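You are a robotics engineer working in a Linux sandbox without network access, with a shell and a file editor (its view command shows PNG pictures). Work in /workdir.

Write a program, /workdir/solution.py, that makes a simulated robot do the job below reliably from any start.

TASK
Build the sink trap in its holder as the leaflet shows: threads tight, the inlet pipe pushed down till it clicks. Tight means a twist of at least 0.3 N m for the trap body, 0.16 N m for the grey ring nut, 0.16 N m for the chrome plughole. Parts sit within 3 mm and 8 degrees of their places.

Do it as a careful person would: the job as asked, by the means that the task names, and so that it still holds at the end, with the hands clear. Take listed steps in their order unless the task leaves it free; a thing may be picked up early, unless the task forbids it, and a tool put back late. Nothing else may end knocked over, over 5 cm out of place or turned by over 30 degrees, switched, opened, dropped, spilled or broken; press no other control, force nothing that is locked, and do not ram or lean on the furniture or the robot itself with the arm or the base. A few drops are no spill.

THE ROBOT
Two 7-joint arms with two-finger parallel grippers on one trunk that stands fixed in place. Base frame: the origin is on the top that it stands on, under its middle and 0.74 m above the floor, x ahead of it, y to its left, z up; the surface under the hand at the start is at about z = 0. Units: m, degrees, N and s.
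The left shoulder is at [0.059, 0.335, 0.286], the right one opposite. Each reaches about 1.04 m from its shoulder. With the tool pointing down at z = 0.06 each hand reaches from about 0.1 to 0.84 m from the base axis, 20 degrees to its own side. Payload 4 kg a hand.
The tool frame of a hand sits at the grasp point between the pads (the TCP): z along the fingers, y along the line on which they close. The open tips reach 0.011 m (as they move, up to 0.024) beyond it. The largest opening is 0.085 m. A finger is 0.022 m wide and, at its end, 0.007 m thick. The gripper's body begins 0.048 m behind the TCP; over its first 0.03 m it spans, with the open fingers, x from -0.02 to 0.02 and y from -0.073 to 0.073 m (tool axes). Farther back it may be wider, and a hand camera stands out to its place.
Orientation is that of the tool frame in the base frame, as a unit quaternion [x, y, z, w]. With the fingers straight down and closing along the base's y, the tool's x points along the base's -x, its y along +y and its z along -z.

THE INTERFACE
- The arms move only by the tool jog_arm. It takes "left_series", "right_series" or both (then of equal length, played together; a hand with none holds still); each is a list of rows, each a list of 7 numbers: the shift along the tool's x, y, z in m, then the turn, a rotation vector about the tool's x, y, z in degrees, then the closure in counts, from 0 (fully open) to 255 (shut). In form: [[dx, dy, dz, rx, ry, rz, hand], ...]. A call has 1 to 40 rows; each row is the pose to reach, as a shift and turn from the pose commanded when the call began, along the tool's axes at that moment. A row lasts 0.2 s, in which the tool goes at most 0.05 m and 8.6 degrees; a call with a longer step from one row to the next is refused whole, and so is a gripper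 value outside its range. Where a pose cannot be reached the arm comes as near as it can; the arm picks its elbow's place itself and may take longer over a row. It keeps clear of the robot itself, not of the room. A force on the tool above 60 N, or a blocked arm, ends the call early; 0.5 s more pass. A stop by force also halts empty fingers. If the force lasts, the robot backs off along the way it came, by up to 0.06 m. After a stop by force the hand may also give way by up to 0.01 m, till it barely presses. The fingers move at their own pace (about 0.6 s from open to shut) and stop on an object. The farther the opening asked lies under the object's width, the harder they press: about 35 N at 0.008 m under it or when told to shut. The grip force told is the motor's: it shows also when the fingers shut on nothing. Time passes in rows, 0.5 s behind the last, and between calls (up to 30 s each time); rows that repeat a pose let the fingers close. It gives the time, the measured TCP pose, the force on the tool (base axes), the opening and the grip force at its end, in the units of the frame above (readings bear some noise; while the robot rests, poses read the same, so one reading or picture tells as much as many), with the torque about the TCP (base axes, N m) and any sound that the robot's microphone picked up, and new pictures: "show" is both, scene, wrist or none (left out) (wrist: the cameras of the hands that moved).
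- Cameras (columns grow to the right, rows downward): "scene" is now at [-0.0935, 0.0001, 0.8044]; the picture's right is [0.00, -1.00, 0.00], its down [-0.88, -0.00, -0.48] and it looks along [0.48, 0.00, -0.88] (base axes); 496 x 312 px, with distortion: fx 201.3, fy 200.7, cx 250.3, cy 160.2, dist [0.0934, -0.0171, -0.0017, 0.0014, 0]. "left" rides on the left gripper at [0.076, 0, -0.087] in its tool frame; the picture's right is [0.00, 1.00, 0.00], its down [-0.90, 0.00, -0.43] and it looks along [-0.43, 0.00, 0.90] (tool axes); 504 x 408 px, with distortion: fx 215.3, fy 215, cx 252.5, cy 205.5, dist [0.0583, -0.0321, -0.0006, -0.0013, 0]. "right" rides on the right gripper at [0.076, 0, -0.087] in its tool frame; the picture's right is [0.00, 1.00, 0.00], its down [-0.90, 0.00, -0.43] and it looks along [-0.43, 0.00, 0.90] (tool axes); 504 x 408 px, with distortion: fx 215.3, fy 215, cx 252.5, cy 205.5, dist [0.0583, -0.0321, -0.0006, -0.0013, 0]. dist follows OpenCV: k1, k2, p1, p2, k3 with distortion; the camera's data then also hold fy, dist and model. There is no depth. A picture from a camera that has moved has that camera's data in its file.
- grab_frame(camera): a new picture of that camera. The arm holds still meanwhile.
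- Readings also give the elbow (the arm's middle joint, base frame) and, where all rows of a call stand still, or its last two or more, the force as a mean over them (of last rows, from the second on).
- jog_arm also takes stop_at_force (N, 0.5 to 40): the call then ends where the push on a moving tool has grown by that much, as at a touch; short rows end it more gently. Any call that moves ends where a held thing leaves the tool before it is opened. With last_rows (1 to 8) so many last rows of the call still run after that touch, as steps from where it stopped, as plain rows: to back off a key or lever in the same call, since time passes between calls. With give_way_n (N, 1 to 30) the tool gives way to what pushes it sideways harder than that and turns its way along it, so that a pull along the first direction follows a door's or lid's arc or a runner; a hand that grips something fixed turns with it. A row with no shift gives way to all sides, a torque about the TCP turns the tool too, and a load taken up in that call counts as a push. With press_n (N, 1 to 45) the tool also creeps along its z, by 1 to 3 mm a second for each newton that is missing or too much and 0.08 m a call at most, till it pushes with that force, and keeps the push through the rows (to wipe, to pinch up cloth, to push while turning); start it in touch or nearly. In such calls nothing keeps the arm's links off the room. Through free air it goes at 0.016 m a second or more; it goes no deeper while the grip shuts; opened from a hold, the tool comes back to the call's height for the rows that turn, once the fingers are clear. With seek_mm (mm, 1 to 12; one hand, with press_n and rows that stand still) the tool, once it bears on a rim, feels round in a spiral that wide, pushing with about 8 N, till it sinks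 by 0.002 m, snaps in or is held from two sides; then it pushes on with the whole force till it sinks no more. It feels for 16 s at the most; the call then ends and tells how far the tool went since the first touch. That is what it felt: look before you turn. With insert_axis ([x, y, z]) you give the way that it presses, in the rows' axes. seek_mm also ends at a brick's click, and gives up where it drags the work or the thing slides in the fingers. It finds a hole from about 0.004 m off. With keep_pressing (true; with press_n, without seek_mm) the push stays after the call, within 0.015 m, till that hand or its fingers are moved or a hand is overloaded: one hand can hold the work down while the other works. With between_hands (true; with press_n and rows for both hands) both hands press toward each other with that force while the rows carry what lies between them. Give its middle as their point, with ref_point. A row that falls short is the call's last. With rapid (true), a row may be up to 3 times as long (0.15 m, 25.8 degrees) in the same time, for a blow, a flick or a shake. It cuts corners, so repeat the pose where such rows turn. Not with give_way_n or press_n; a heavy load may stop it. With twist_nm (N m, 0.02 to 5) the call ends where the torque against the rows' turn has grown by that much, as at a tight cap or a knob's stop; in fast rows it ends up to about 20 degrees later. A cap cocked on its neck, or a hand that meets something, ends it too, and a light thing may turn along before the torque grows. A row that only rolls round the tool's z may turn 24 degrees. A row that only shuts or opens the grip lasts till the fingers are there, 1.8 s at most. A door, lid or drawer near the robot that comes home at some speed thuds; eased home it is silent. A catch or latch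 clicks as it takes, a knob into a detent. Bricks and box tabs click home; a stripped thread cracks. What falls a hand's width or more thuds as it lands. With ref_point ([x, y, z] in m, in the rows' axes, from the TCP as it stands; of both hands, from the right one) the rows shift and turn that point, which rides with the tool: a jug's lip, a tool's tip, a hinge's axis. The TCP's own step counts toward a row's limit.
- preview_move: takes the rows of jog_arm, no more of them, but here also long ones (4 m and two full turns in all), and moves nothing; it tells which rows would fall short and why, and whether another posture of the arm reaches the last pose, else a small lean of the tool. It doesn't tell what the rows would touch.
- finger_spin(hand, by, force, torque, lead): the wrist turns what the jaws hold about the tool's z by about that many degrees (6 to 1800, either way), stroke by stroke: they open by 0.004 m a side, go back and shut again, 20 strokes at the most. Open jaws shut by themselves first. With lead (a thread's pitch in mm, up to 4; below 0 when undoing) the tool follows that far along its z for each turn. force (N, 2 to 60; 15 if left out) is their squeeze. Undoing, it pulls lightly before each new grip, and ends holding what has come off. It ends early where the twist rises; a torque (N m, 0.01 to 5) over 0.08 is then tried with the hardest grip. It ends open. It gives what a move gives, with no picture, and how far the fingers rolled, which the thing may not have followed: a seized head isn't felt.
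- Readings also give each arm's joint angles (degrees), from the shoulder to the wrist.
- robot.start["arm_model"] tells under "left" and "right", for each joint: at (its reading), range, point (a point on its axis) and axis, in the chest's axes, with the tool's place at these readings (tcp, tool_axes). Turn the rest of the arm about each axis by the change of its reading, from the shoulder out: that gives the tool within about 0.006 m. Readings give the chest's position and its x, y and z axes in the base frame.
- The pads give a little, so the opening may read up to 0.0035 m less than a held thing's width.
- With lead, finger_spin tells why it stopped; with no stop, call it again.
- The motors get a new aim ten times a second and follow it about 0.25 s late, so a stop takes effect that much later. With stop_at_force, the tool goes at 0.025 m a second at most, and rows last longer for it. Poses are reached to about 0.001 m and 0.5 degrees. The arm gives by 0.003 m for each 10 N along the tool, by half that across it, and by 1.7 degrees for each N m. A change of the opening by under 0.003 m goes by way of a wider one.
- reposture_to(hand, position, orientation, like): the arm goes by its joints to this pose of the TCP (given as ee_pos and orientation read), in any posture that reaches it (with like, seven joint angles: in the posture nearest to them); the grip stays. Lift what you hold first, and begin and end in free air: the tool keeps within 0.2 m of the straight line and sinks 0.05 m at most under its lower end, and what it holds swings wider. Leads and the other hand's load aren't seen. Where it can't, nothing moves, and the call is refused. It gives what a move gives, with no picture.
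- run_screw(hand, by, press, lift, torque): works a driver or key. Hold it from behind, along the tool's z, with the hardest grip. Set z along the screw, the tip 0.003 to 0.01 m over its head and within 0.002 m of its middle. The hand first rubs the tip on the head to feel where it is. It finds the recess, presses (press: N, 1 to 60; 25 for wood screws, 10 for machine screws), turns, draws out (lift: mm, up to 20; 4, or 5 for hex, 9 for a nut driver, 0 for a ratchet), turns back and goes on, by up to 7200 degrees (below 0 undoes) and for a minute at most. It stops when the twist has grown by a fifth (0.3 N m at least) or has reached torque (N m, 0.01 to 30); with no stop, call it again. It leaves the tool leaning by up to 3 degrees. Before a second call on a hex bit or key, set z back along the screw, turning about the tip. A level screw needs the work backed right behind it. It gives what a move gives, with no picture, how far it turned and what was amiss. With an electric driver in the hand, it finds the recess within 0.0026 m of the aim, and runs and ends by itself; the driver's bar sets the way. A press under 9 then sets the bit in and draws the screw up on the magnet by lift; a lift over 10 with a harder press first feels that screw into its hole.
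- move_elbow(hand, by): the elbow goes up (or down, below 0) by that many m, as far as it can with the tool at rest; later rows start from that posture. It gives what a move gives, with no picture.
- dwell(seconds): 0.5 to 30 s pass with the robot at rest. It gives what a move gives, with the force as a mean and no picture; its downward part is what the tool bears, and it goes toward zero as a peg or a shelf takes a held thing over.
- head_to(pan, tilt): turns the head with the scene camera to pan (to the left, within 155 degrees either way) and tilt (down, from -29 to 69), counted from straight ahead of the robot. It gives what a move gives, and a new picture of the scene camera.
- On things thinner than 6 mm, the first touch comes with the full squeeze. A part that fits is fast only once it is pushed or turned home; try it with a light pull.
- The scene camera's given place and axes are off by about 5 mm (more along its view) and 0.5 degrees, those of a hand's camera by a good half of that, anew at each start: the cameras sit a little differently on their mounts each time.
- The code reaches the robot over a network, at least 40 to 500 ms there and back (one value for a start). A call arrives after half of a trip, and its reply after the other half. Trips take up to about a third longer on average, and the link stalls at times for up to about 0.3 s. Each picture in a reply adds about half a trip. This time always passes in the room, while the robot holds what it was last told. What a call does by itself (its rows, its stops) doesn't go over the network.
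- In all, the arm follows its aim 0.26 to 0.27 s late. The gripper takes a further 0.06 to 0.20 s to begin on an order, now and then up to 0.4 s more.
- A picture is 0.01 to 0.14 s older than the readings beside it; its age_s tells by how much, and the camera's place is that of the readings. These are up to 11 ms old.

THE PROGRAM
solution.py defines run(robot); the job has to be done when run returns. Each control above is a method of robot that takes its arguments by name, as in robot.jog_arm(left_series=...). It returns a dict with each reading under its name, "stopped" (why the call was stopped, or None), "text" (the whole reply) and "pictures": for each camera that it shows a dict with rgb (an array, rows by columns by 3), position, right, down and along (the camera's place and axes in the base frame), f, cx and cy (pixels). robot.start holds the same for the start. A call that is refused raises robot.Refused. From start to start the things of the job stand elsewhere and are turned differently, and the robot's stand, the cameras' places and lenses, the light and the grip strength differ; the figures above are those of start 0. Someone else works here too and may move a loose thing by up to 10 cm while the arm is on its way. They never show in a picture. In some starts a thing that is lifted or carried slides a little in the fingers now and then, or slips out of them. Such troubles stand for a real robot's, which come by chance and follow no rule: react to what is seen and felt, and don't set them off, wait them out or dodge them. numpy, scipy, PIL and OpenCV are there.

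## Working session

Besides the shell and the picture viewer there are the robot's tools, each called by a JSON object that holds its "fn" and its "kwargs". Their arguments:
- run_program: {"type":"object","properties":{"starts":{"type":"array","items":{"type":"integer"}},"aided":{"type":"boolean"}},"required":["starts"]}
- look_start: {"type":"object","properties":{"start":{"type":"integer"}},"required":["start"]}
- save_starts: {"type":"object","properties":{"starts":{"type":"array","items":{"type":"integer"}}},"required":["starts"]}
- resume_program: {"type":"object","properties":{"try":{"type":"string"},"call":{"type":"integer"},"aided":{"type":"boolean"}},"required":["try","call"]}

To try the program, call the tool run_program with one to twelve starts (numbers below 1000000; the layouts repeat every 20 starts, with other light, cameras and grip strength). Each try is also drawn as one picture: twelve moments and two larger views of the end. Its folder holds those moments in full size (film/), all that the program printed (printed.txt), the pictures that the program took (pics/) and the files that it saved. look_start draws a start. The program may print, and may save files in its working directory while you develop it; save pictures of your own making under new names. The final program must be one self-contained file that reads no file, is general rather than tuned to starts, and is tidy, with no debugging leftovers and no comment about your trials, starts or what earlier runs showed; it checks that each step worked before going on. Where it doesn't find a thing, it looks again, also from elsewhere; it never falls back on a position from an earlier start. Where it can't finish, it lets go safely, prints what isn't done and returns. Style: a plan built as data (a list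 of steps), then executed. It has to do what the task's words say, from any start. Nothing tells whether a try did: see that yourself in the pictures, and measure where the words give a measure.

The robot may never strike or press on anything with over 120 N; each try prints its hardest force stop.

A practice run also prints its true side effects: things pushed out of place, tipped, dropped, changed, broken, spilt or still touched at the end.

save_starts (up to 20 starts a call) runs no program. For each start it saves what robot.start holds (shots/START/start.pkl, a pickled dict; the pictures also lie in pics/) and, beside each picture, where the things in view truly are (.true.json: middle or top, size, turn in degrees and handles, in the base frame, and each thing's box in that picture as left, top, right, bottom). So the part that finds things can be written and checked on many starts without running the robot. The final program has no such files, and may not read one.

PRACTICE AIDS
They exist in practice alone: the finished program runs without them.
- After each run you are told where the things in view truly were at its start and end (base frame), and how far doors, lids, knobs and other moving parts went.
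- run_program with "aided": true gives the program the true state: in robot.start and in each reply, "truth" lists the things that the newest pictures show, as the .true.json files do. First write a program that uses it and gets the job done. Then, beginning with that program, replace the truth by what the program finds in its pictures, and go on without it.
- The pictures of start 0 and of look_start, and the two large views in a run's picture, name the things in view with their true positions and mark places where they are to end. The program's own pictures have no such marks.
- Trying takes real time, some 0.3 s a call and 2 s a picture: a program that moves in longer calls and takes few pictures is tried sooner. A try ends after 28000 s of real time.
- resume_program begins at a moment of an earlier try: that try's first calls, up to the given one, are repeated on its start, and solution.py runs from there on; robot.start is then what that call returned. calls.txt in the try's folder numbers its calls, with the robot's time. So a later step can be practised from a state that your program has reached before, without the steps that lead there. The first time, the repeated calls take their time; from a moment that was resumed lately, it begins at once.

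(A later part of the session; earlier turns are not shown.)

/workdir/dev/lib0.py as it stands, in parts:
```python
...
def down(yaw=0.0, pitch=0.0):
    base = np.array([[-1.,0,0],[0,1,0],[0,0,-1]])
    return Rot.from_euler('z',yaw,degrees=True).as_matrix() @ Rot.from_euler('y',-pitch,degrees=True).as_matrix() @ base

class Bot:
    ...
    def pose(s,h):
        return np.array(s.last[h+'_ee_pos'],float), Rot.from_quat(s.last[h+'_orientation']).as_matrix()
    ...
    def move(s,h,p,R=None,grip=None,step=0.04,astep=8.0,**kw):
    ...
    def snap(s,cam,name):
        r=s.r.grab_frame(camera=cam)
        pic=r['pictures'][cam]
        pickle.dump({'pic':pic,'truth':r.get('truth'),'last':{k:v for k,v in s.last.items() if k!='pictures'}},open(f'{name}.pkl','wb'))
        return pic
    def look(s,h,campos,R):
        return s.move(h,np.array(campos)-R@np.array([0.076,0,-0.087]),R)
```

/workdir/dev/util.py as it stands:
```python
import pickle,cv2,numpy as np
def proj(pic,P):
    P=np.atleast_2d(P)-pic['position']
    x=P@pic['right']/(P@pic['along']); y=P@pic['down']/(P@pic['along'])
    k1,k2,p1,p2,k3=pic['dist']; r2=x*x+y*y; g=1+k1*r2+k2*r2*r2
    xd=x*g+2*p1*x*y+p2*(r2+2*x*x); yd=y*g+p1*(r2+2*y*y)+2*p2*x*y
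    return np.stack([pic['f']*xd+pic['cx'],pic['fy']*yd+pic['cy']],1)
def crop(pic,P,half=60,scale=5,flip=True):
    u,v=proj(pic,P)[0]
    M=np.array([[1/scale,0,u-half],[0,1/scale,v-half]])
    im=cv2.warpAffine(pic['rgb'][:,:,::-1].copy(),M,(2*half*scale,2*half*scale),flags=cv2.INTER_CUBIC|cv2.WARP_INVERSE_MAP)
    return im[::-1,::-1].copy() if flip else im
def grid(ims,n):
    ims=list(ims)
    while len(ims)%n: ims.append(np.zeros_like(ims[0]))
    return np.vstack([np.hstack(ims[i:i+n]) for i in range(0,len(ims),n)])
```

View /workdir/pics/p_top.png

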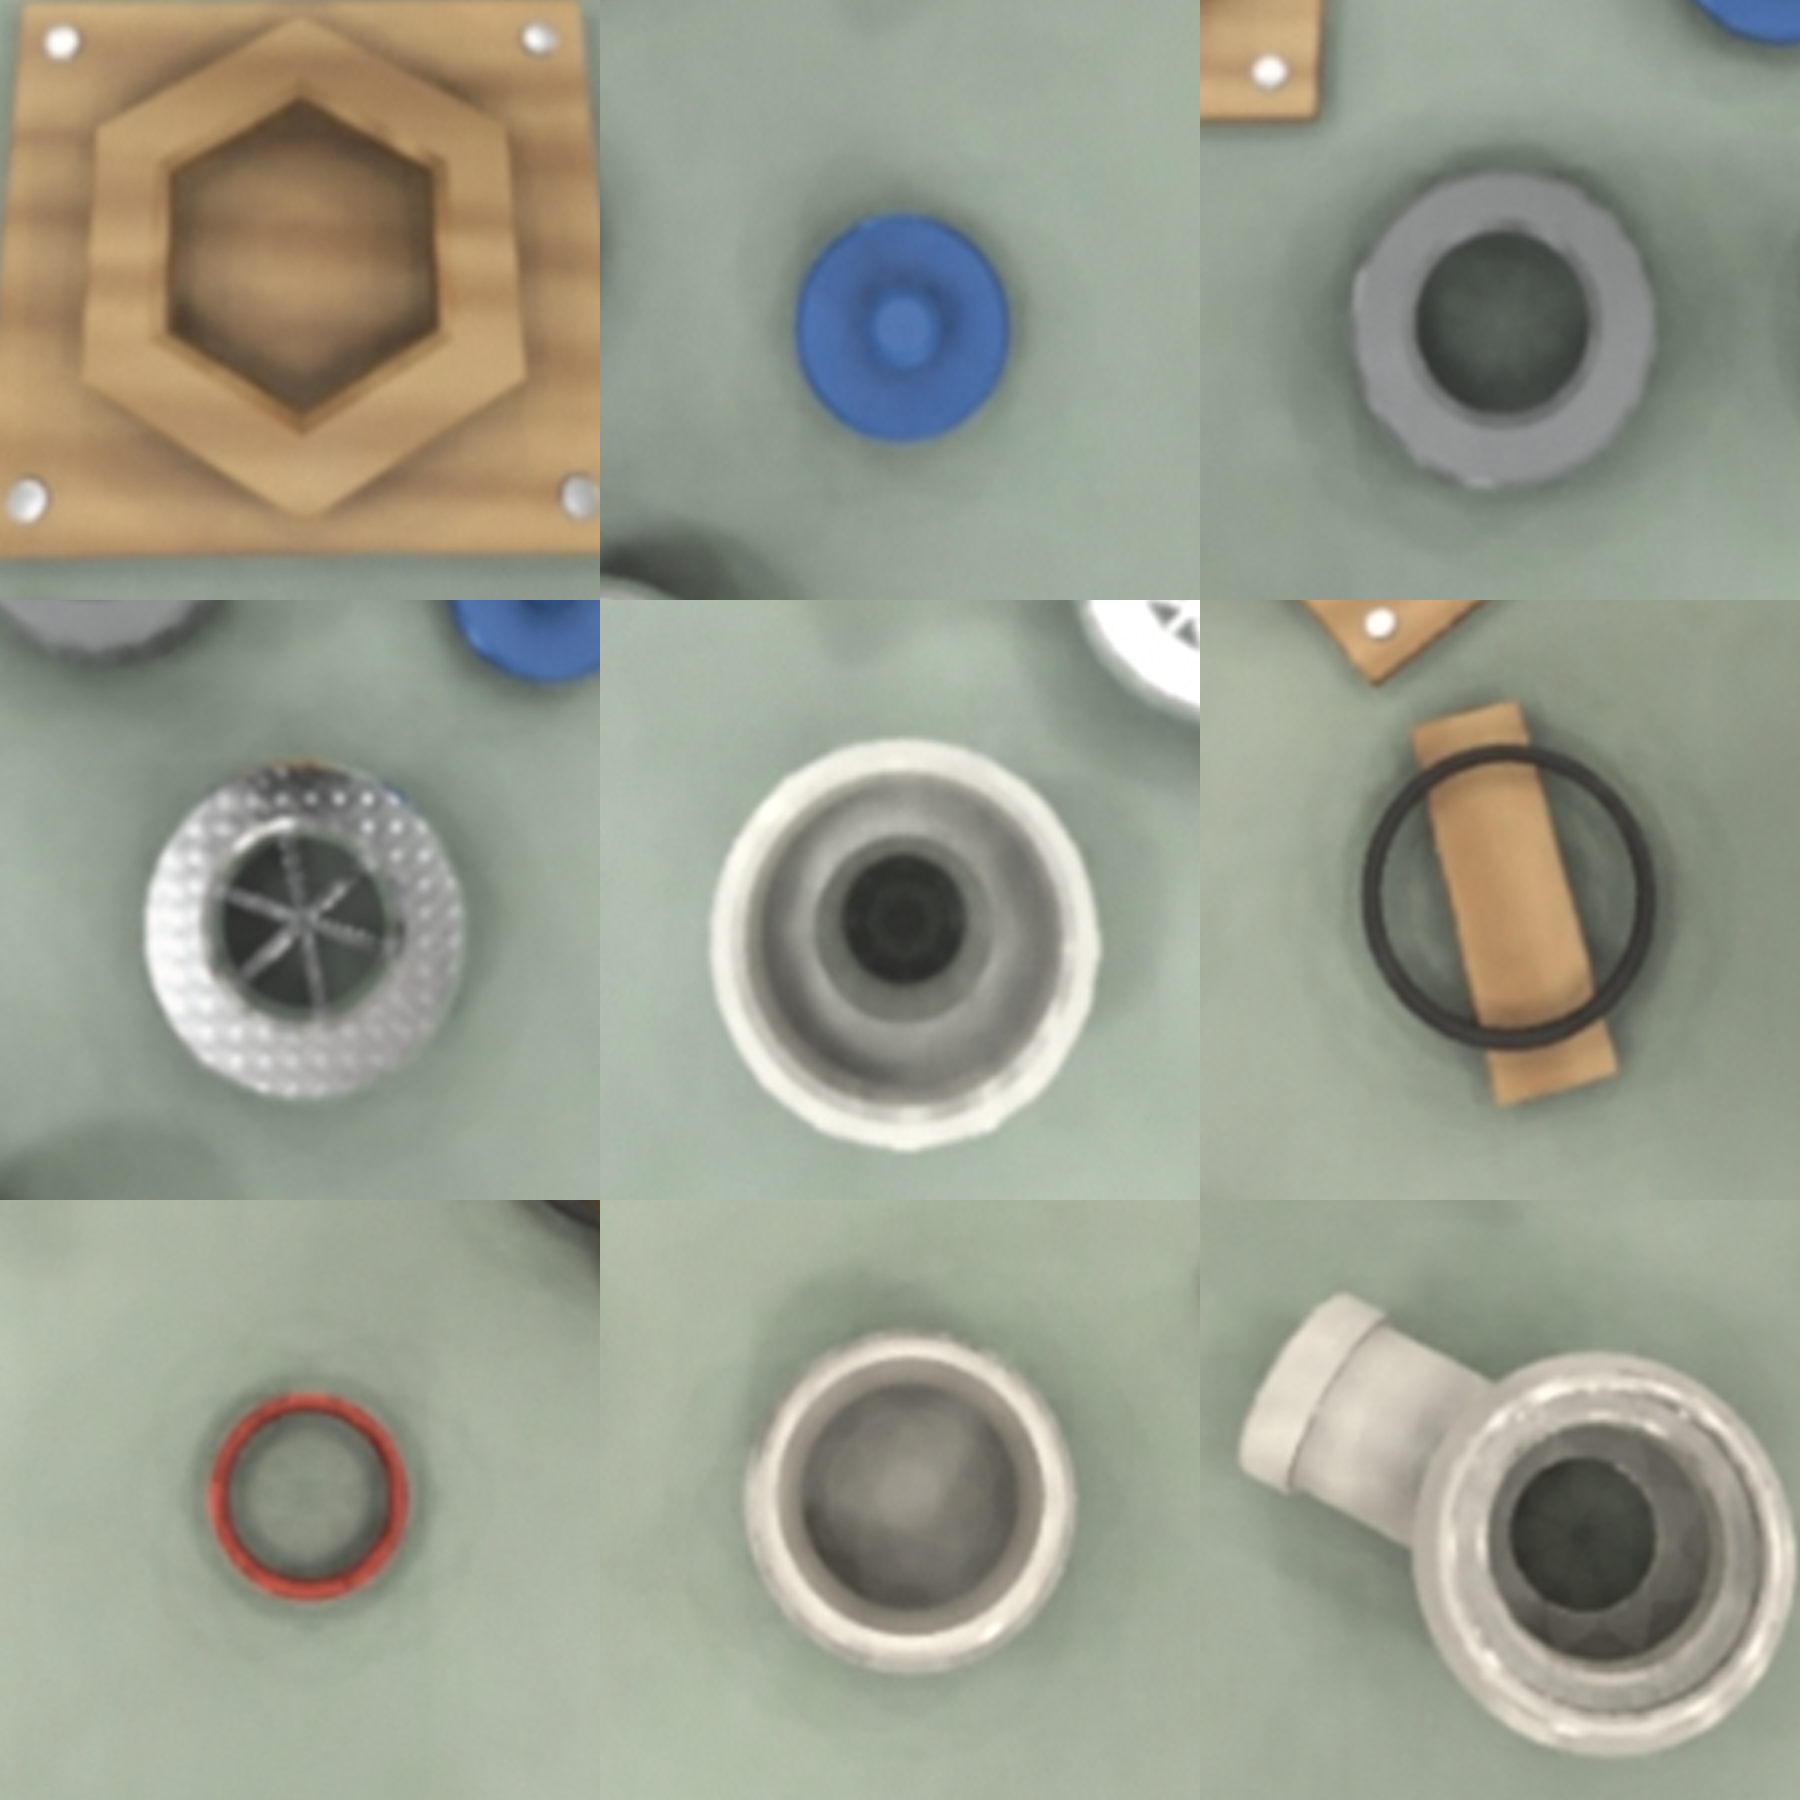

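View /workdir/pics/p_obl.png

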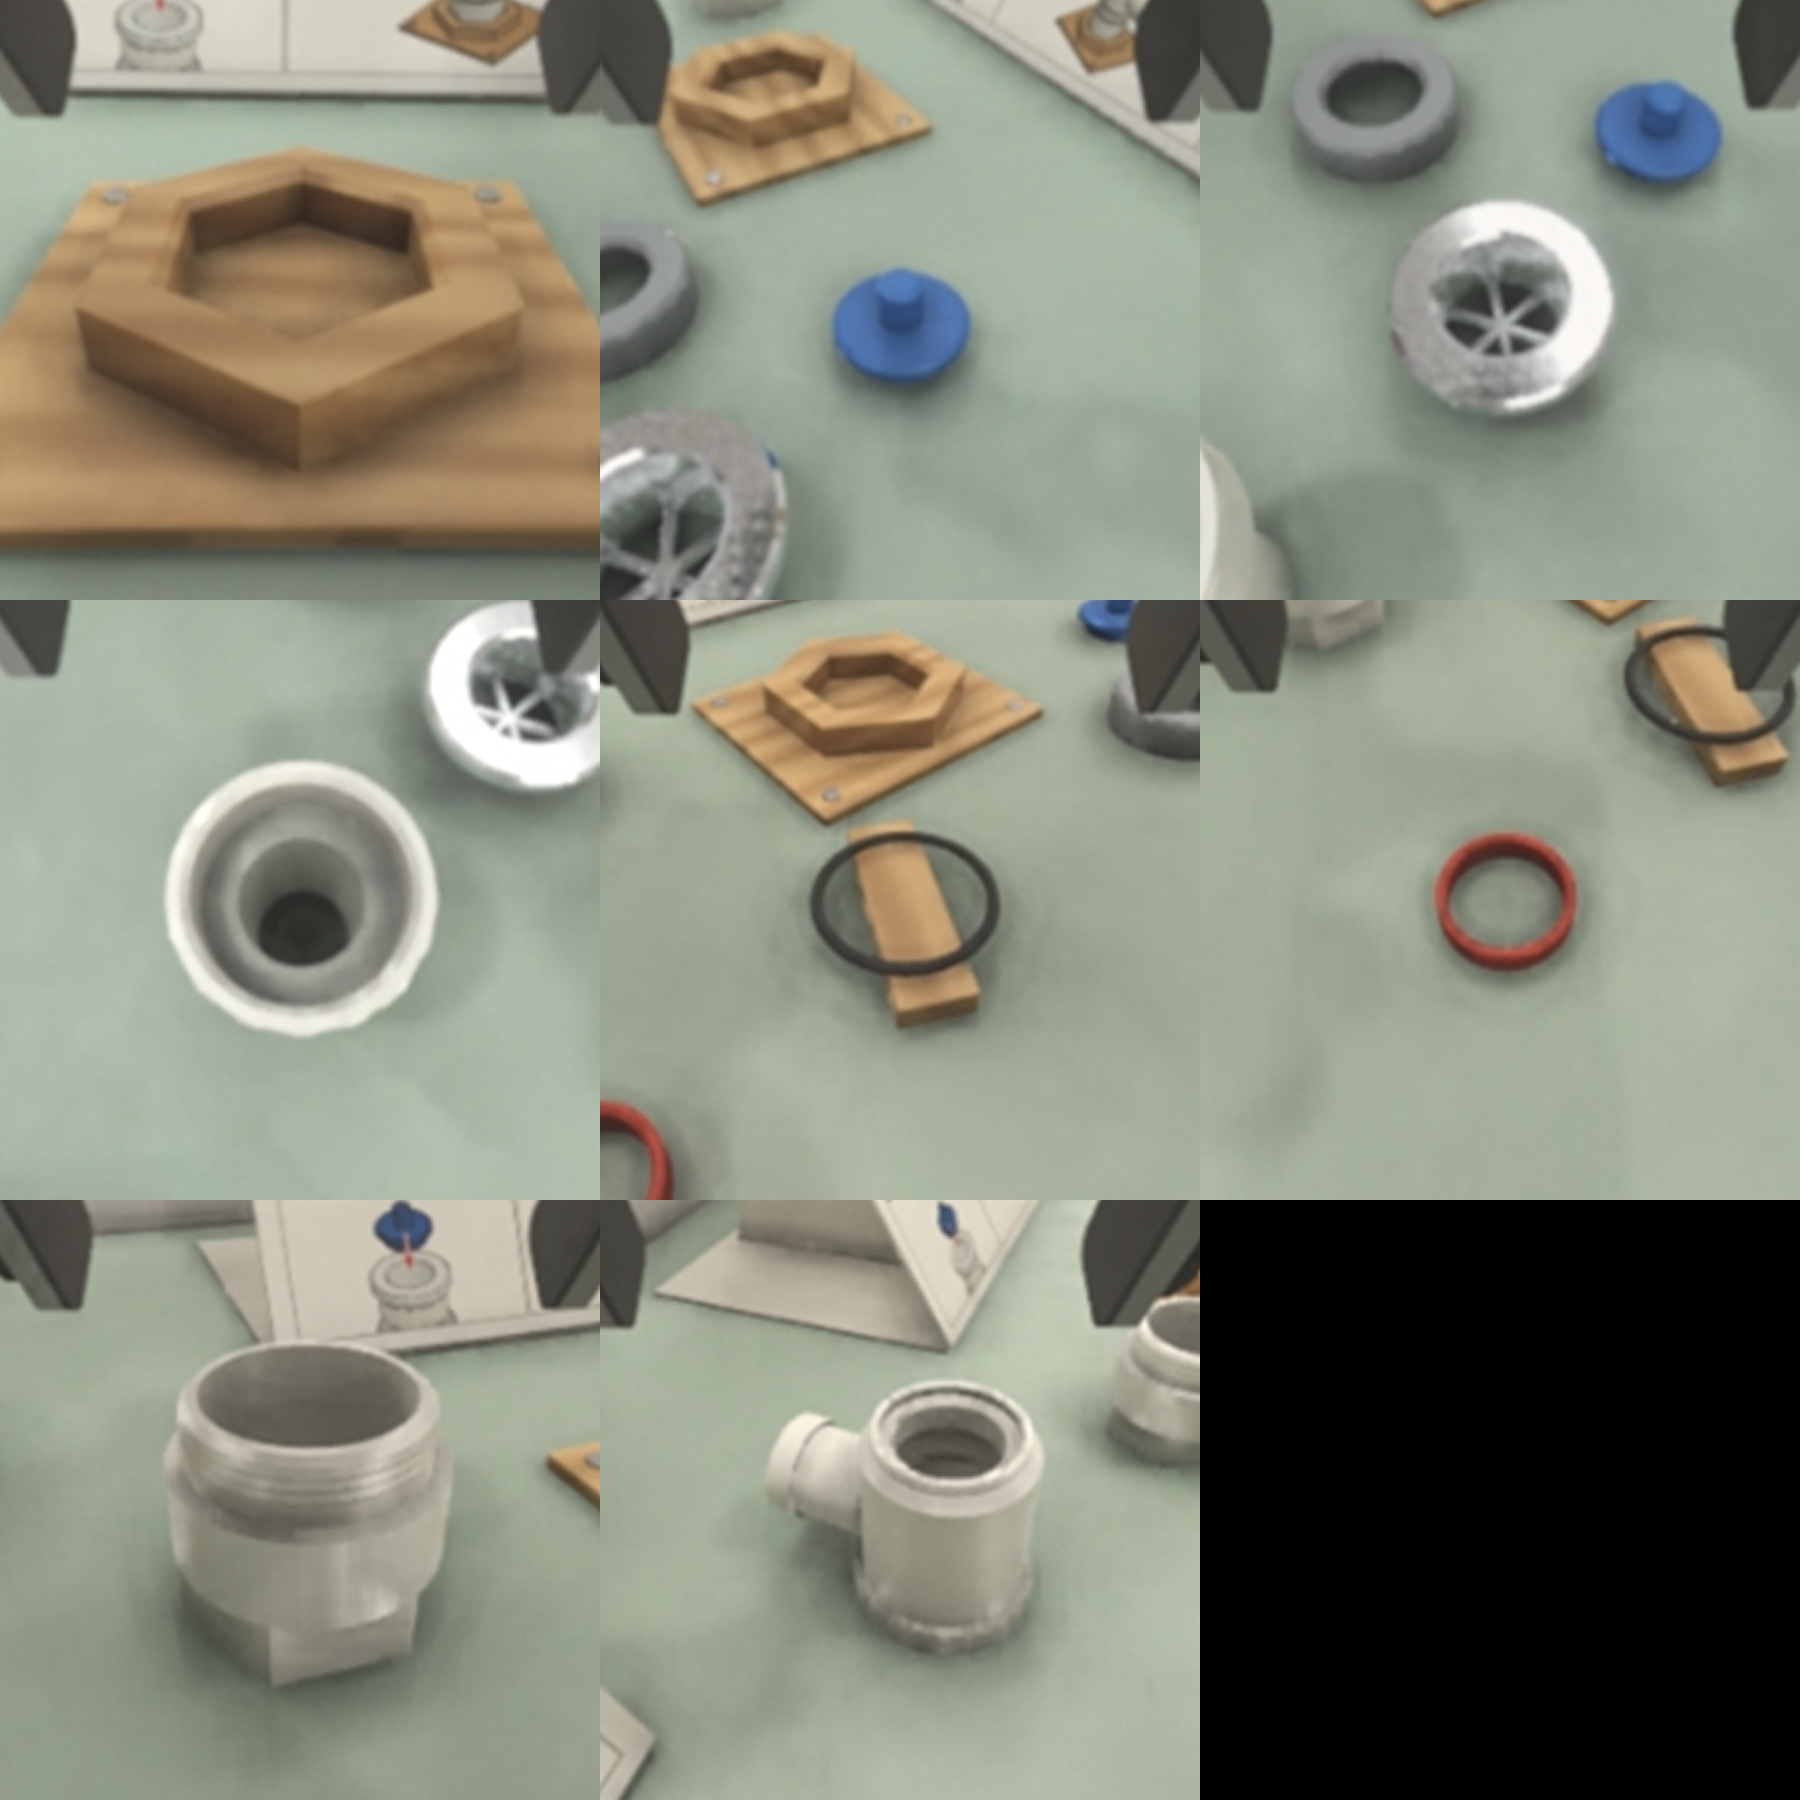

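View /workdir/runs/004_start0/film.png

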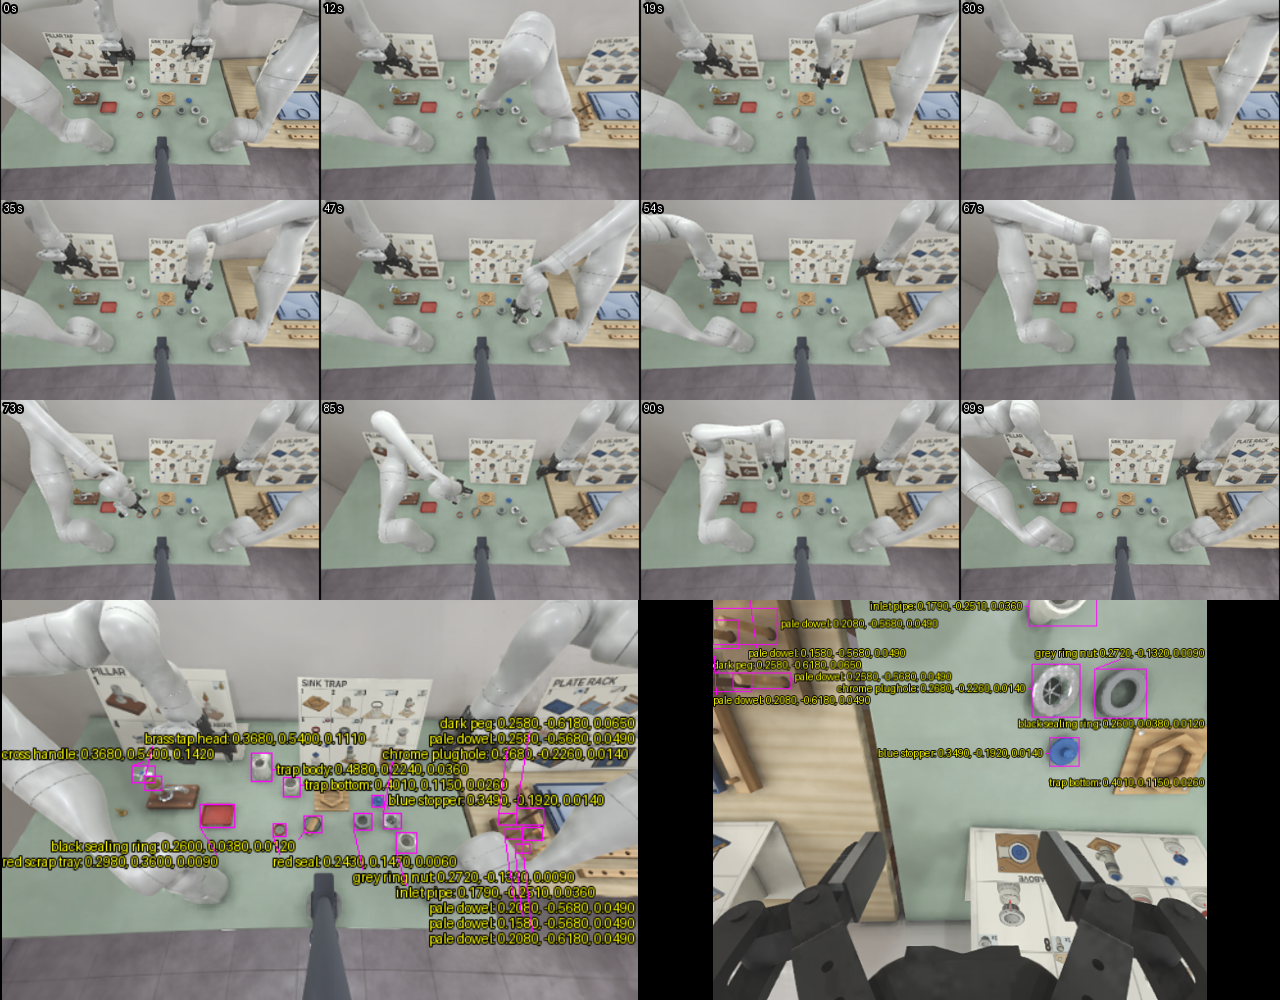

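```bash
cd /workdir; ls runs/004_start0/film; python3 -c "
from PIL import Image;import glob
for f in sorted(glob.glob('runs/004_start0/film/*')): print(f,Image.open(f).size)" | tail -4
```

```text
00_0s.png
01_12s.png
02_19s.png
03_30s.png
04_35s.png
05_47s.png
06_54s.png
07_67s.png
08_73s.png
09_85s.png
10_90s.png
11_99s.png
runs/004_start0/film/08_73s.png (640, 400)
runs/004_start0/film/09_85s.png (640, 400)
runs/004_start0/film/10_90s.png (640, 400)
runs/004_start0/film/11_99s.png (640, 400)
```

```bash
cd /workdir; cat > dev/kin.py <<'E'
class Kin:
    def __init__(s, start, h):
        m=start['arm_model'][h]
        s.at=np.array(m['at']); s.rng=np.array(m['range']); s.pt=np.array(m['point']); s.ax=np.array(m['axis'])
        s.ax/=np.linalg.norm(s.ax,axis=1)[:,None]
        s.tcp=np.array(m['tcp']); s.R=np.array(m['tool_axes']).T
        s.C=np.array(start['chest axes']).T; s.c=np.array(start['chest position'])
    def fk(s,q):
        R=s.C.copy(); t=s.c.copy(); pts=[]; axs=[]
        for i in range(7):
            pts.append(R@s.pt[i]+t); axs.append(R@s.ax[i])
            Ri=Rot.from_rotvec(s.ax[i]*math.radians(q[i]-s.at[i])).as_matrix()
            t=t+R@(s.pt[i]-Ri@s.pt[i]); R=R@Ri
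        return R@s.tcp+t, R@s.R, np.array(pts), np.array(axs)
    def ik(s,p,R,q0,iters=60,pull=0.3):
        q=np.array(q0,float)
        for it in range(iters):
            t,Rt,pts,axs=s.fk(q)
            e=np.r_[p-t,0.3*Rot.from_matrix(R@Rt.T).as_rotvec()]
            J=np.vstack([np.cross(axs,t-pts).T,0.3*axs.T])
            Jp=J.T@np.linalg.inv(J@J.T+1e-5*np.eye(6))
            g=np.zeros(7); g[2]=-math.radians(q[2])
            dq=Jp@e+(pull if it<iters-8 else 0)*(np.eye(7)-Jp@J)@g
            dq=np.degrees(dq); dq*=min(1,15/max(np.abs(dq).max(),1e-9))
            q=np.clip(q+dq,s.rng[:,0],s.rng[:,1])
        return q,np.linalg.norm(e)
E
cat > dev/k1.py <<'E'
exec(open('dev/lib0.py').read()); exec(open('dev/kin.py').read())
np.set_printoptions(precision=3,suppress=True,linewidth=150)
st=pickle.load(open('shots/0/start.pkl','rb'))
k=Kin(st,'right'); 
print(k.fk([-9.9, 14.4, -55.9, 108.5, 13.4, 63.8, 129.1])[:2])
print(k.fk([0]*7))
kl=Kin(st,'left'); print(kl.fk([0]*7))
for p in [(0.35,-0.03,0.05),(0.35,-0.03,0.3),(0.0,-0.1,0.02),(0.0,-0.1,0.15),(0.16,-0.29,0.02),(0.16,-0.29,0.1),(0.16,-0.29,0.2),(0.16,-0.29,0.3),(0.47,0.2,0.05),(0.42,0.3,0.05),(0.2,0.29,0.02),(0.08,0.11,0.02),(0.35,-0.45,0.02)]:
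    q,e=k.ik(np.array(p),down(-120),[0,30,0,100,0,50,0]); print(p,q.round(0),round(e,4),k.fk(q)[2][3])
E
python3 dev/k1.py
python3 - <<'E'
import sys; sys.path.insert(0,'/workdir/dev')
from util import *
pic=pickle.load(open('/workdir/runs/004_start0/holder_top.pkl','rb'))['pic']
def ortho(pic,c,z,half=0.08,res=0.0002):
    n=int(2*half/res); g=(np.arange(n)+.5)*res-half
    X,Y=np.meshgrid(c[0]-g,c[1]-g,indexing='ij')
    uv=proj(pic,np.stack([X.ravel(),Y.ravel(),np.full(X.size,z)],1)).astype(np.float32)
    return cv2.remap(pic['rgb'][:,:,::-1].copy(),uv[:,0].reshape(n,n),uv[:,1].reshape(n,n),cv2.INTER_CUBIC)
p2=pickle.load(open('/workdir/runs/004_start0/holder_obl.pkl','rb'))['pic']
ims=[]
for z in (0.004,0.016):
    a=ortho(pic,(0.355,-0.03),z,res=0.00032); b=ortho(p2,(0.355,-0.03),z,res=0.00032)
    ims+= [a,b,cv2.addWeighted(a,.5,b,.5,0)]
cv2.imwrite('/workdir/pics/t.png',grid(ims,3))
E
```

```text
(array([ 0.331, -0.131,  0.248]), array([[-1.   , -0.004,  0.003],
       [-0.004,  1.   ,  0.   ],
       [-0.003,  0.   , -1.   ]]))
(array([ 0.06 , -0.329,  1.33 ]), array([[-1.,  0., -0.],
       [-0., -1.,  0.],
       [-0.,  0.,  1.]]), array([[ 0.06 , -0.33 ,  0.158],
       [ 0.06 , -0.335,  0.286],
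       [ 0.06 , -0.342,  0.496],
       [ 0.06 , -0.335,  0.707],
       [ 0.06 , -0.329,  0.915],
       [ 0.06 , -0.329,  1.021],
       [ 0.06 , -0.329,  1.188]]), array([[ 0.,  0.,  1.],
       [-0.,  1.,  0.],
       [ 0., -0., -1.],
       [-0.,  1., -0.],
       [ 0., -0., -1.],
       [-0.,  1., -0.],
       [ 0., -0., -1.]]))
(array([0.06 , 0.329, 1.33 ]), array([[-1.,  0.,  0.],
       [-0., -1., -0.],
       [ 0., -0.,  1.]]), array([[0.06 , 0.33 , 0.158],
       [0.06 , 0.335, 0.286],
       [0.06 , 0.342, 0.496],
       [0.06 , 0.335, 0.707],
       [0.06 , 0.329, 0.915],
       [0.06 , 0.329, 1.021],
       [0.06 , 0.329, 1.188]]), array([[ 0.,  0., -1.],
       [-0.,  1.,  0.],
       [ 0., -0.,  1.],
       [-0.,  1., -0.],
       [ 0.,  0.,  1.],
       [-0.,  1., -0.],
       [ 0., -0.,  1.]]))
(0.35, -0.03, 0.05) [ 46.  36.  -0. 111.   0.  32.  14.] 0.0 [ 0.238 -0.156  0.625]
(0.35, -0.03, 0.3) [46. 16. -0. 89.  0. 75. 14.] 0.0 [ 0.143 -0.252  0.691]
(0.0, -0.1, 0.02) [104.  32.  -0. 145.   3.   3. -47.] 0.0034 [ 0.011 -0.114  0.643]
(0.0, -0.1, 0.15) [104.   6.  -0. 136.   0.  39. -44.] 0.0 [ 0.055 -0.289  0.705]
(0.16, -0.29, 0.02) [ 23.  16.   2. 145.   9.  -4.  30.] 0.2732 [ 0.169 -0.29   0.69 ]
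(0.16, -0.29, 0.1) [ 18.  -6.  -3. 145.  -1.  27.  40.] 0.1597 [ 0.021 -0.349  0.704]
(0.16, -0.29, 0.2) [ 20. -22.  -1. 144.  -0.  58.  40.] 0.0 [-0.088 -0.389  0.675]
(0.16, -0.29, 0.3) [ 17. -29.  -2. 127.  -1.  82.  41.] 0.0 [-0.133 -0.395  0.654]
(0.47, 0.2, 0.05) [52. 64. -0. 48.  0. 69.  8.] 0.0 [ 0.296 -0.036  0.473]
(0.42, 0.3, 0.05) [60. 78. -0. 15.  0. 87. -0.] 0.0 [0.27  0.024 0.374]
(0.2, 0.29, 0.02) [ 77.  61.  -0.  61.   0.  59. -17.] 0.0 [0.147 0.026 0.492]
(0.08, 0.11, 0.02) [ 87.  42.  -0. 108.   1.  31. -28.] 0.0 [ 0.08  -0.051  0.6  ]
(0.35, -0.45, 0.02) [-25.  34.  -2. 132.   6.  14.  77.] 0.0 [ 0.273 -0.433  0.634]
```

View /workdir/pics/t.png

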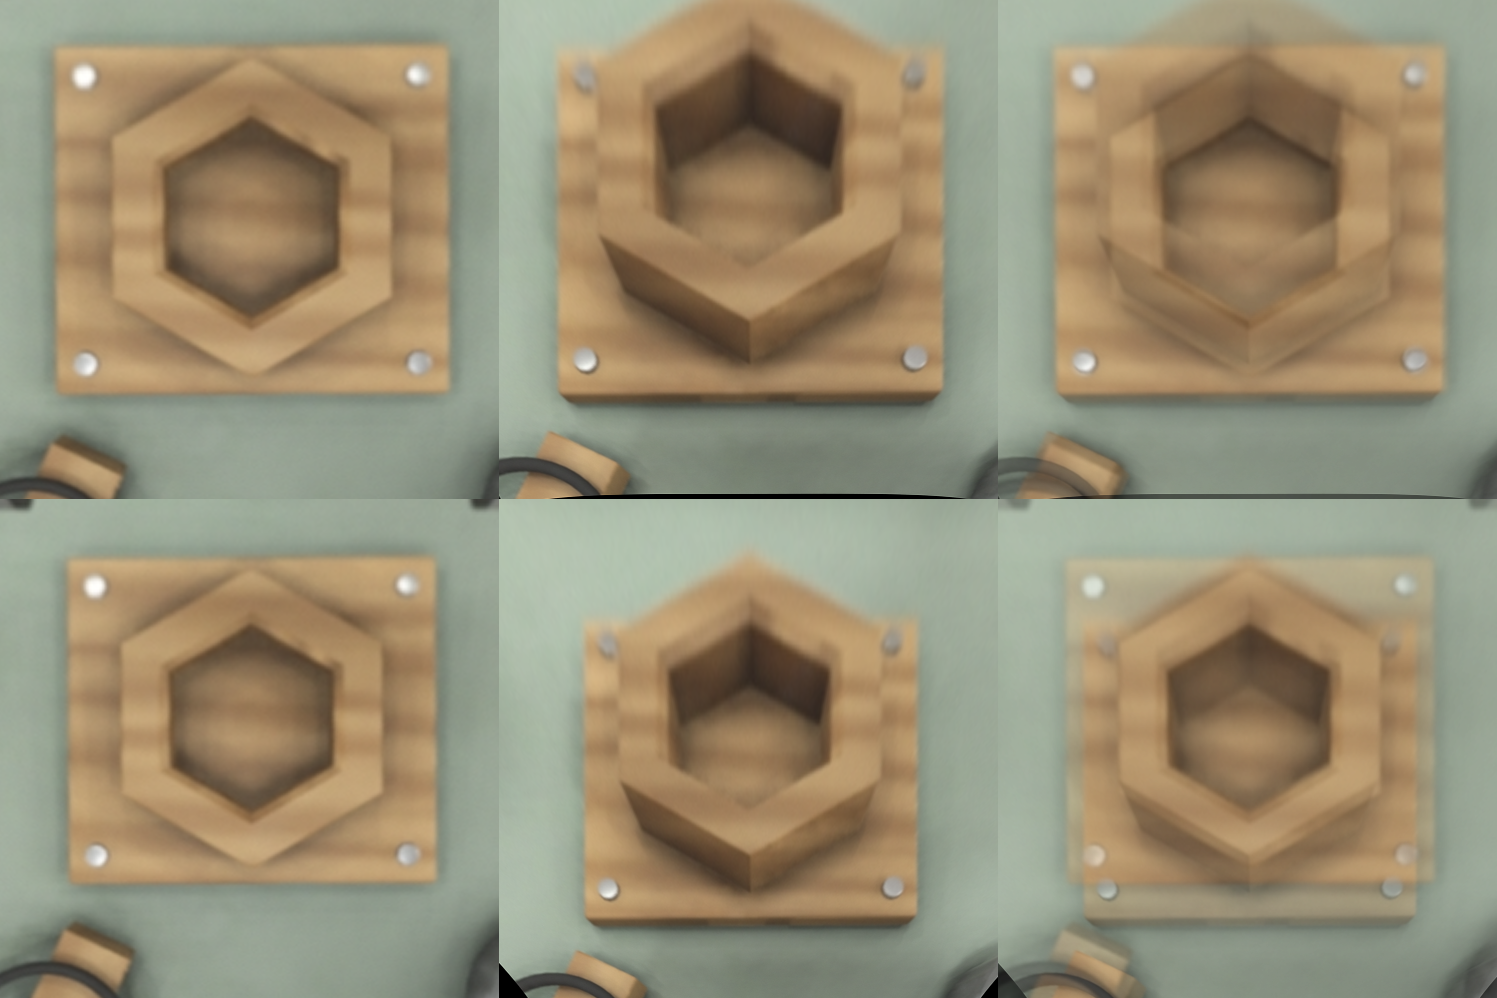

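```bash
cd /workdir; cat > dev/lib1.py <<'E'
def yaw_of(R):
    return math.degrees(math.atan2(-R[1,0],-R[0,0]))
class Bot2(Bot):
    def __init__(s,robot,model):
        Bot.__init__(s,robot); s.kin={h:Kin(model,h) for h in ('left','right')}
        s.quiet=False
    def say(s,tag,h):
        L=s.last
        p,R=s.pose(h)
        tilt=np.degrees([R[0,2],R[1,2]])
        if not s.quiet or L['stopped']:
            print(f"{tag} {h[0]} t{L['time']} p{L[h+'_ee_pos']} yaw{s.yaw(h):.1f} tilt{tilt.round(1)} F{L[h+'_contact_force']} T{L[h+'_torque']} g{L[h+'_finger_gap']}/{L[h+'_finger_force']} J{[round(x) for x in L[h+'_joint angles']]}")
        extra=[l for l in L['text'].split('\n') if not l.startswith(('left_','right_','time','chest','head','left joints allow','right joints allow','truth'))]
        if extra: print('     ',' / '.join(extra))
    def yaw(s,h):
        y=yaw_of(s.pose(h)[1]); q=s.last[h+'_joint angles']
        p=s.pose(h)[0]; sg=1 if h=='right' else -1
        q1=math.degrees(math.atan2(sg*p[1]+0.33,p[0]-0.06))
        guess=sg*(q[6]-180+q1)
        return y+360*round((guess-y)/360)
    def go(s,h,p,yaw=None,grip=None,step=0.04,astep=8.0,fine=0,**kw):
        if grip is not None: s.grip[h]=grip
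        if yaw is None: yaw=s.yaw(h)
        while True:
            p0,R0=s.pose(h); y0=s.yaw(h)
            E=Rot.from_matrix(R0@down(y0).T).as_rotvec()
            n=max(1,int(math.ceil(max(np.linalg.norm(np.array(p)-p0)/step,(abs(yaw-y0)+np.degrees(np.linalg.norm(E)))/astep))))
            m=min(n,40,max(1,int(170/max(abs(yaw-y0)/n,1e-6))))
            rows=[]
            for k in range(1,m+1):
                f=k/n; R=Rot.from_rotvec(E*(1-f)).as_matrix()@down(y0+f*(yaw-y0))
                rows.append([float(x) for x in [*(R0.T@(np.array(p)-p0)*f),*Rot.from_matrix(R0.T@R).as_rotvec(degrees=True),s.grip[h]]])
            s.last=s.r.jog_arm(**{h+'_series':rows},**kw); s.say('go',h)
            if m==n or s.last['stopped']: break
        for i in range(fine): s.go(h,p,yaw)
    def rel(s,h,rows,**kw):
        rr=[[float(x) for x in (list(r)+[0]*6)[:6]]+[float(r[6]) if len(r)>6 else s.grip[h]] for r in rows]
        s.grip[h]=rr[-1][6]
        s.last=s.r.jog_arm(**{h+'_series':rr},**kw); s.say('rel',h)
    def hand(s,h,g,n=1):
        s.grip[h]=g; s.rel(h,[[0]]*n)
    def call(s,name,h,**kw):
        s.last=getattr(s.r,name)(hand=h,**kw); s.say(name,h)
    def posture(s,h,p,R,q0):
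        q,e=s.kin[h].ik(np.array(p),R,q0)
        print('ik',q.round(0),round(e,4))
        s.call('reposture_to',h,position=[float(x) for x in p],orientation=[float(x) for x in Rot.from_matrix(R).as_quat()],like=[float(x) for x in q])
    def truth(s,names=None,cam='scene'):
        r=s.r.grab_frame(camera=cam)
        T={t['name']:t for t in r['truth']}
        for n in names or []:
            if n in T: print('   TRUTH',n,T[n]['centre'],'yaw',T[n]['yaw'],'tilt',T[n]['tilt'],T[n]['foot_top_z'], {k:v for k,v in T[n].items() if k not in ('name','centre','yaw','tilt','foot_top_z','size','box')})
            else: print('   TRUTH',n,'not seen')
        return T
def counts(w): return float(np.clip(255*(1-w/0.085),0,255))
E
cat > dev/k2.py <<'E'
exec(open('dev/lib0.py').read()); exec(open('dev/kin.py').read())
np.set_printoptions(precision=3,suppress=True,linewidth=150)
st=pickle.load(open('shots/0/start.pkl','rb'))
for h,sg in (('right',1),('left',-1)):
  k=Kin(st,h)
  for cam,pitch in [((0.365,-0.03-sg*0.14,0.15),65),((0.365,-0.03-sg*0.14,0.10),50),((0.365,-0.03-sg*0.14,0.2),70)]:
    for yaw in (90,60):
      R=down(sg*yaw,pitch); p=np.array(cam)-R@np.array([0.076,0,-0.087])
      for q0 in ([0,30,0,100,60,80,90],[0,30,0,100,-60,80,-90],[0,30,0,100,60,-80,90]):
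        q,e=k.ik(p,R,q0); print(h,cam,pitch,yaw,q.round(0),round(e,4),k.fk(q)[2][3])
E
python3 dev/k2.py
```

```text
right (0.365, -0.17, 0.15) 65 90 [130. -69. 105. 135. 175.  -8.  94.] 0.0002 [ 0.32  -0.623  0.442]
right (0.365, -0.17, 0.15) 65 90 [ -2.  37.  -0. 134. -84.  66. -11.] 0.0 [ 0.312 -0.344  0.623]
right (0.365, -0.17, 0.15) 65 90 [ -2.  37.   0. 133.  96. -66. 169.] 0.0 [ 0.312 -0.344  0.623]
right (0.365, -0.17, 0.15) 65 60 [  9. 100. 137. 118.  44.  94.  75.] 0.7883 [ 0.471 -0.284  0.207]
right (0.365, -0.17, 0.15) 65 60 [   3.   36.   -1.  145. -125.   67.    5.] 0.0384 [ 0.306 -0.324  0.627]
right (0.365, -0.17, 0.15) 65 60 [ 13.  36.  14. 145.  59. -74. 175.] 0.0346 [ 0.304 -0.277  0.625]
right (0.365, -0.17, 0.1) 50 90 [-156.  111.  146.  145.  -10.   80. -166.] 0.5953 [-0.303 -0.476  0.131]
right (0.365, -0.17, 0.1) 50 90 [  7.  39.  -0. 133. -91.  49. -10.] 0.0 [ 0.324 -0.303  0.613]
right (0.365, -0.17, 0.1) 50 90 [  7.  39.   0. 133.  90. -49. 170.] 0.0 [ 0.324 -0.303  0.613]
right (0.365, -0.17, 0.1) 50 60 [-26.  56. -56. 142. 175.  34.  63.] 0.0037 [ 0.369 -0.487  0.525]
right (0.365, -0.17, 0.1) 50 60 [  12.   38.    0.  144. -134.   51.    2.] 0.0 [ 0.317 -0.279  0.615]
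right (0.365, -0.17, 0.1) 50 60 [ 20.  39.  11. 144.  50. -56. 175.] 0.0083 [ 0.309 -0.244  0.614]
right (0.365, -0.17, 0.2) 70 90 [ -5.  31.   0. 132. 100. -72. 162.] 0.0 [ 0.273 -0.352  0.648]
right (0.365, -0.17, 0.2) 70 90 [ -5.  31.  -0. 133. -80.  72. -18.] 0.0 [ 0.273 -0.352  0.648]
right (0.365, -0.17, 0.2) 70 90 [ -5.  31.   0. 132. 100. -72. 162.] 0.0 [ 0.273 -0.352  0.648]
right (0.365, -0.17, 0.2) 70 60 [ -92.   93.   82.  145.  162.  117. -101.] 1.3319 [ 0.037 -0.749  0.256]
right (0.365, -0.17, 0.2) 70 60 [  -0.   27.   -1.  145. -119.   68.   -4.] 0.0379 [ 0.249 -0.337  0.662]
right (0.365, -0.17, 0.2) 70 60 [  0.  27.   0. 145.  62. -68. 175.] 0.0355 [ 0.249 -0.334  0.662]
left (0.365, 0.11000000000000001, 0.15) 65 90 [141. -69. 105. 134. 168.   1.  96.] 0.0 [0.372 0.567 0.44 ]
left (0.365, 0.11000000000000001, 0.15) 65 90 [  9.  37.  -0. 133. -94.  64. -11.] 0.0 [0.31  0.295 0.622]
left (0.365, 0.11000000000000001, 0.15) 65 90 [  9.  37.   0. 133.  86. -64. 169.] 0.0 [0.31  0.295 0.622]
left (0.365, 0.11000000000000001, 0.15) 65 60 [-24.  60. -66. 145. 175.  48.  61.] 0.0392 [0.387 0.486 0.5  ]
left (0.365, 0.11000000000000001, 0.15) 65 60 [  18.   36.   -0.  145. -139.   67.    2.] 0.018 [0.296 0.259 0.627]
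left (0.365, 0.11000000000000001, 0.15) 65 60 [ 26.  36.  11. 145.  44. -71. 175.] 0.0186 [0.285 0.226 0.626]
left (0.365, 0.11000000000000001, 0.1) 50 90 [-22.  60. -60. 129. 175.   5.  82.] 0.0001 [0.392 0.473 0.501]
left (0.365, 0.11000000000000001, 0.1) 50 90 [ 18.  39.  -0. 131. -99.  48. -13.] 0.0 [0.316 0.254 0.611]
left (0.365, 0.11000000000000001, 0.1) 50 90 [ 18.  39.   0. 131.  81. -48. 167.] 0.0 [0.316 0.254 0.611]
left (0.365, 0.11000000000000001, 0.1) 50 60 [ -9.  52. -49. 139. 175.  38.  51.] 0.0085 [0.382 0.392 0.55 ]
left (0.365, 0.11000000000000001, 0.1) 50 60 [  25.   38.    0.  140. -144.   49.   -1.] 0.0 [0.299 0.224 0.615]
left (0.365, 0.11000000000000001, 0.1) 50 60 [ 29.  38.   5. 140.  38. -51. 175.] 0.0021 [0.292 0.208 0.615]
left (0.365, 0.11000000000000001, 0.2) 70 90 [  7.  31.  -0. 132.  90. -69. 162.] 0.0 [0.274 0.31  0.648]
left (0.365, 0.11000000000000001, 0.2) 70 90 [  7.  31.  -0. 132. -90.  69. -18.] 0.0 [0.274 0.31  0.648]
left (0.365, 0.11000000000000001, 0.2) 70 90 [  7.  31.   0. 132.  90. -69. 162.] 0.0 [0.274 0.31  0.648]
left (0.365, 0.11000000000000001, 0.2) 70 60 [ 24.  20.  23. 145. 175. 115.   1.] 0.63 [0.196 0.276 0.681]
left (0.365, 0.11000000000000001, 0.2) 70 60 [  15.   27.   -1.  145. -134.   66.   -4.] 0.0237 [0.246 0.284 0.661]
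left (0.365, 0.11000000000000001, 0.2) 70 60 [ 16.  27.   1. 145.  46. -66. 175.] 0.0225 [0.245 0.281 0.661]
```

```bash
cd /workdir; cat >> dev/lib1.py <<'E'
def tip(w): return 0.011+0.0572*(math.sqrt(1-((w/2-0.0056)/0.0572)**2)-0.764)
def observe(b,h,cam,pitch=65):
    sg=1 if h=='right' else -1
    R=down(sg*90,pitch); b.look(h,cam,R)
E
cat > dev/e3.py <<'E'
def run(robot):
    b=Bot2(robot,robot.start)
    T={t['name']:t for t in robot.start['truth']}
    P={n:np.array(t['centre']) for n,t in T.items()}
    def show(h,n,w,ztip,yaw,syaw):
        o='left' if h=='right' else 'right'
        p=P[n]; z=ztip+tip(w); nm=n.replace(' ','_')
        b.go(h,[p[0],p[1],0.16],yaw,grip=counts(w+0.018))
        b.go(h,[p[0],p[1],z],yaw,fine=1)
        b.snap(h,nm+'_pre')
        b.hand(h,counts(w-0.010),3)
        b.go(h,[p[0],p[1],0.16],yaw)
        b.go(h,[0.365,-0.03,0.15+z-p[2]],syaw)
        b.snap(h,nm+'_held'); b.snap(o,nm+'_side')
        b.truth([n],o)
        b.go(h,[p[0],p[1],0.16],yaw)
        b.go(h,[p[0],p[1],z+0.001],yaw)
        b.hand(h,counts(w+0.018),2)
        b.go(h,[p[0],p[1],0.16],yaw)
    b.go('right',[0.36,-0.3,0.3],-270)
    b.move('right',[0.365,-0.2,0.28],down(90,65))
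    observe(b,'right',[0.365,-0.22,0.15])
    b.go('left',[0.36,0.2,0.25],90)
    show('left','trap bottom',0.058,0.025,90,90)
    show('left','trap body',0.054,0.05,173,90)
    show('left','red seal',0.040,0.005,90,90)
    show('left','black sealing ring',0.060,0.007,154,90)
    b.go('left',[0.36,0.3,0.3],270)
    b.move('right',[0.365,-0.2,0.28],down(90,65))
    b.move('right',[0.365,-0.25,0.28],down(90,0))
    b.go('right',[0.36,-0.2,0.25],-90)
    b.move('left',[0.365,0.14,0.28],down(-90,65))
    observe(b,'left',[0.365,0.16,0.15])
    show('right','grey ring nut',0.057,0.004,-90,-90)
    show('right','chrome plughole',0.059,0.018,-90,-90)
    show('right','blue stopper',0.013,0.017,-90,-90)
E
cat dev/lib0.py dev/kin.py dev/lib1.py dev/e3.py > solution.py
```

```text
(no output)
```

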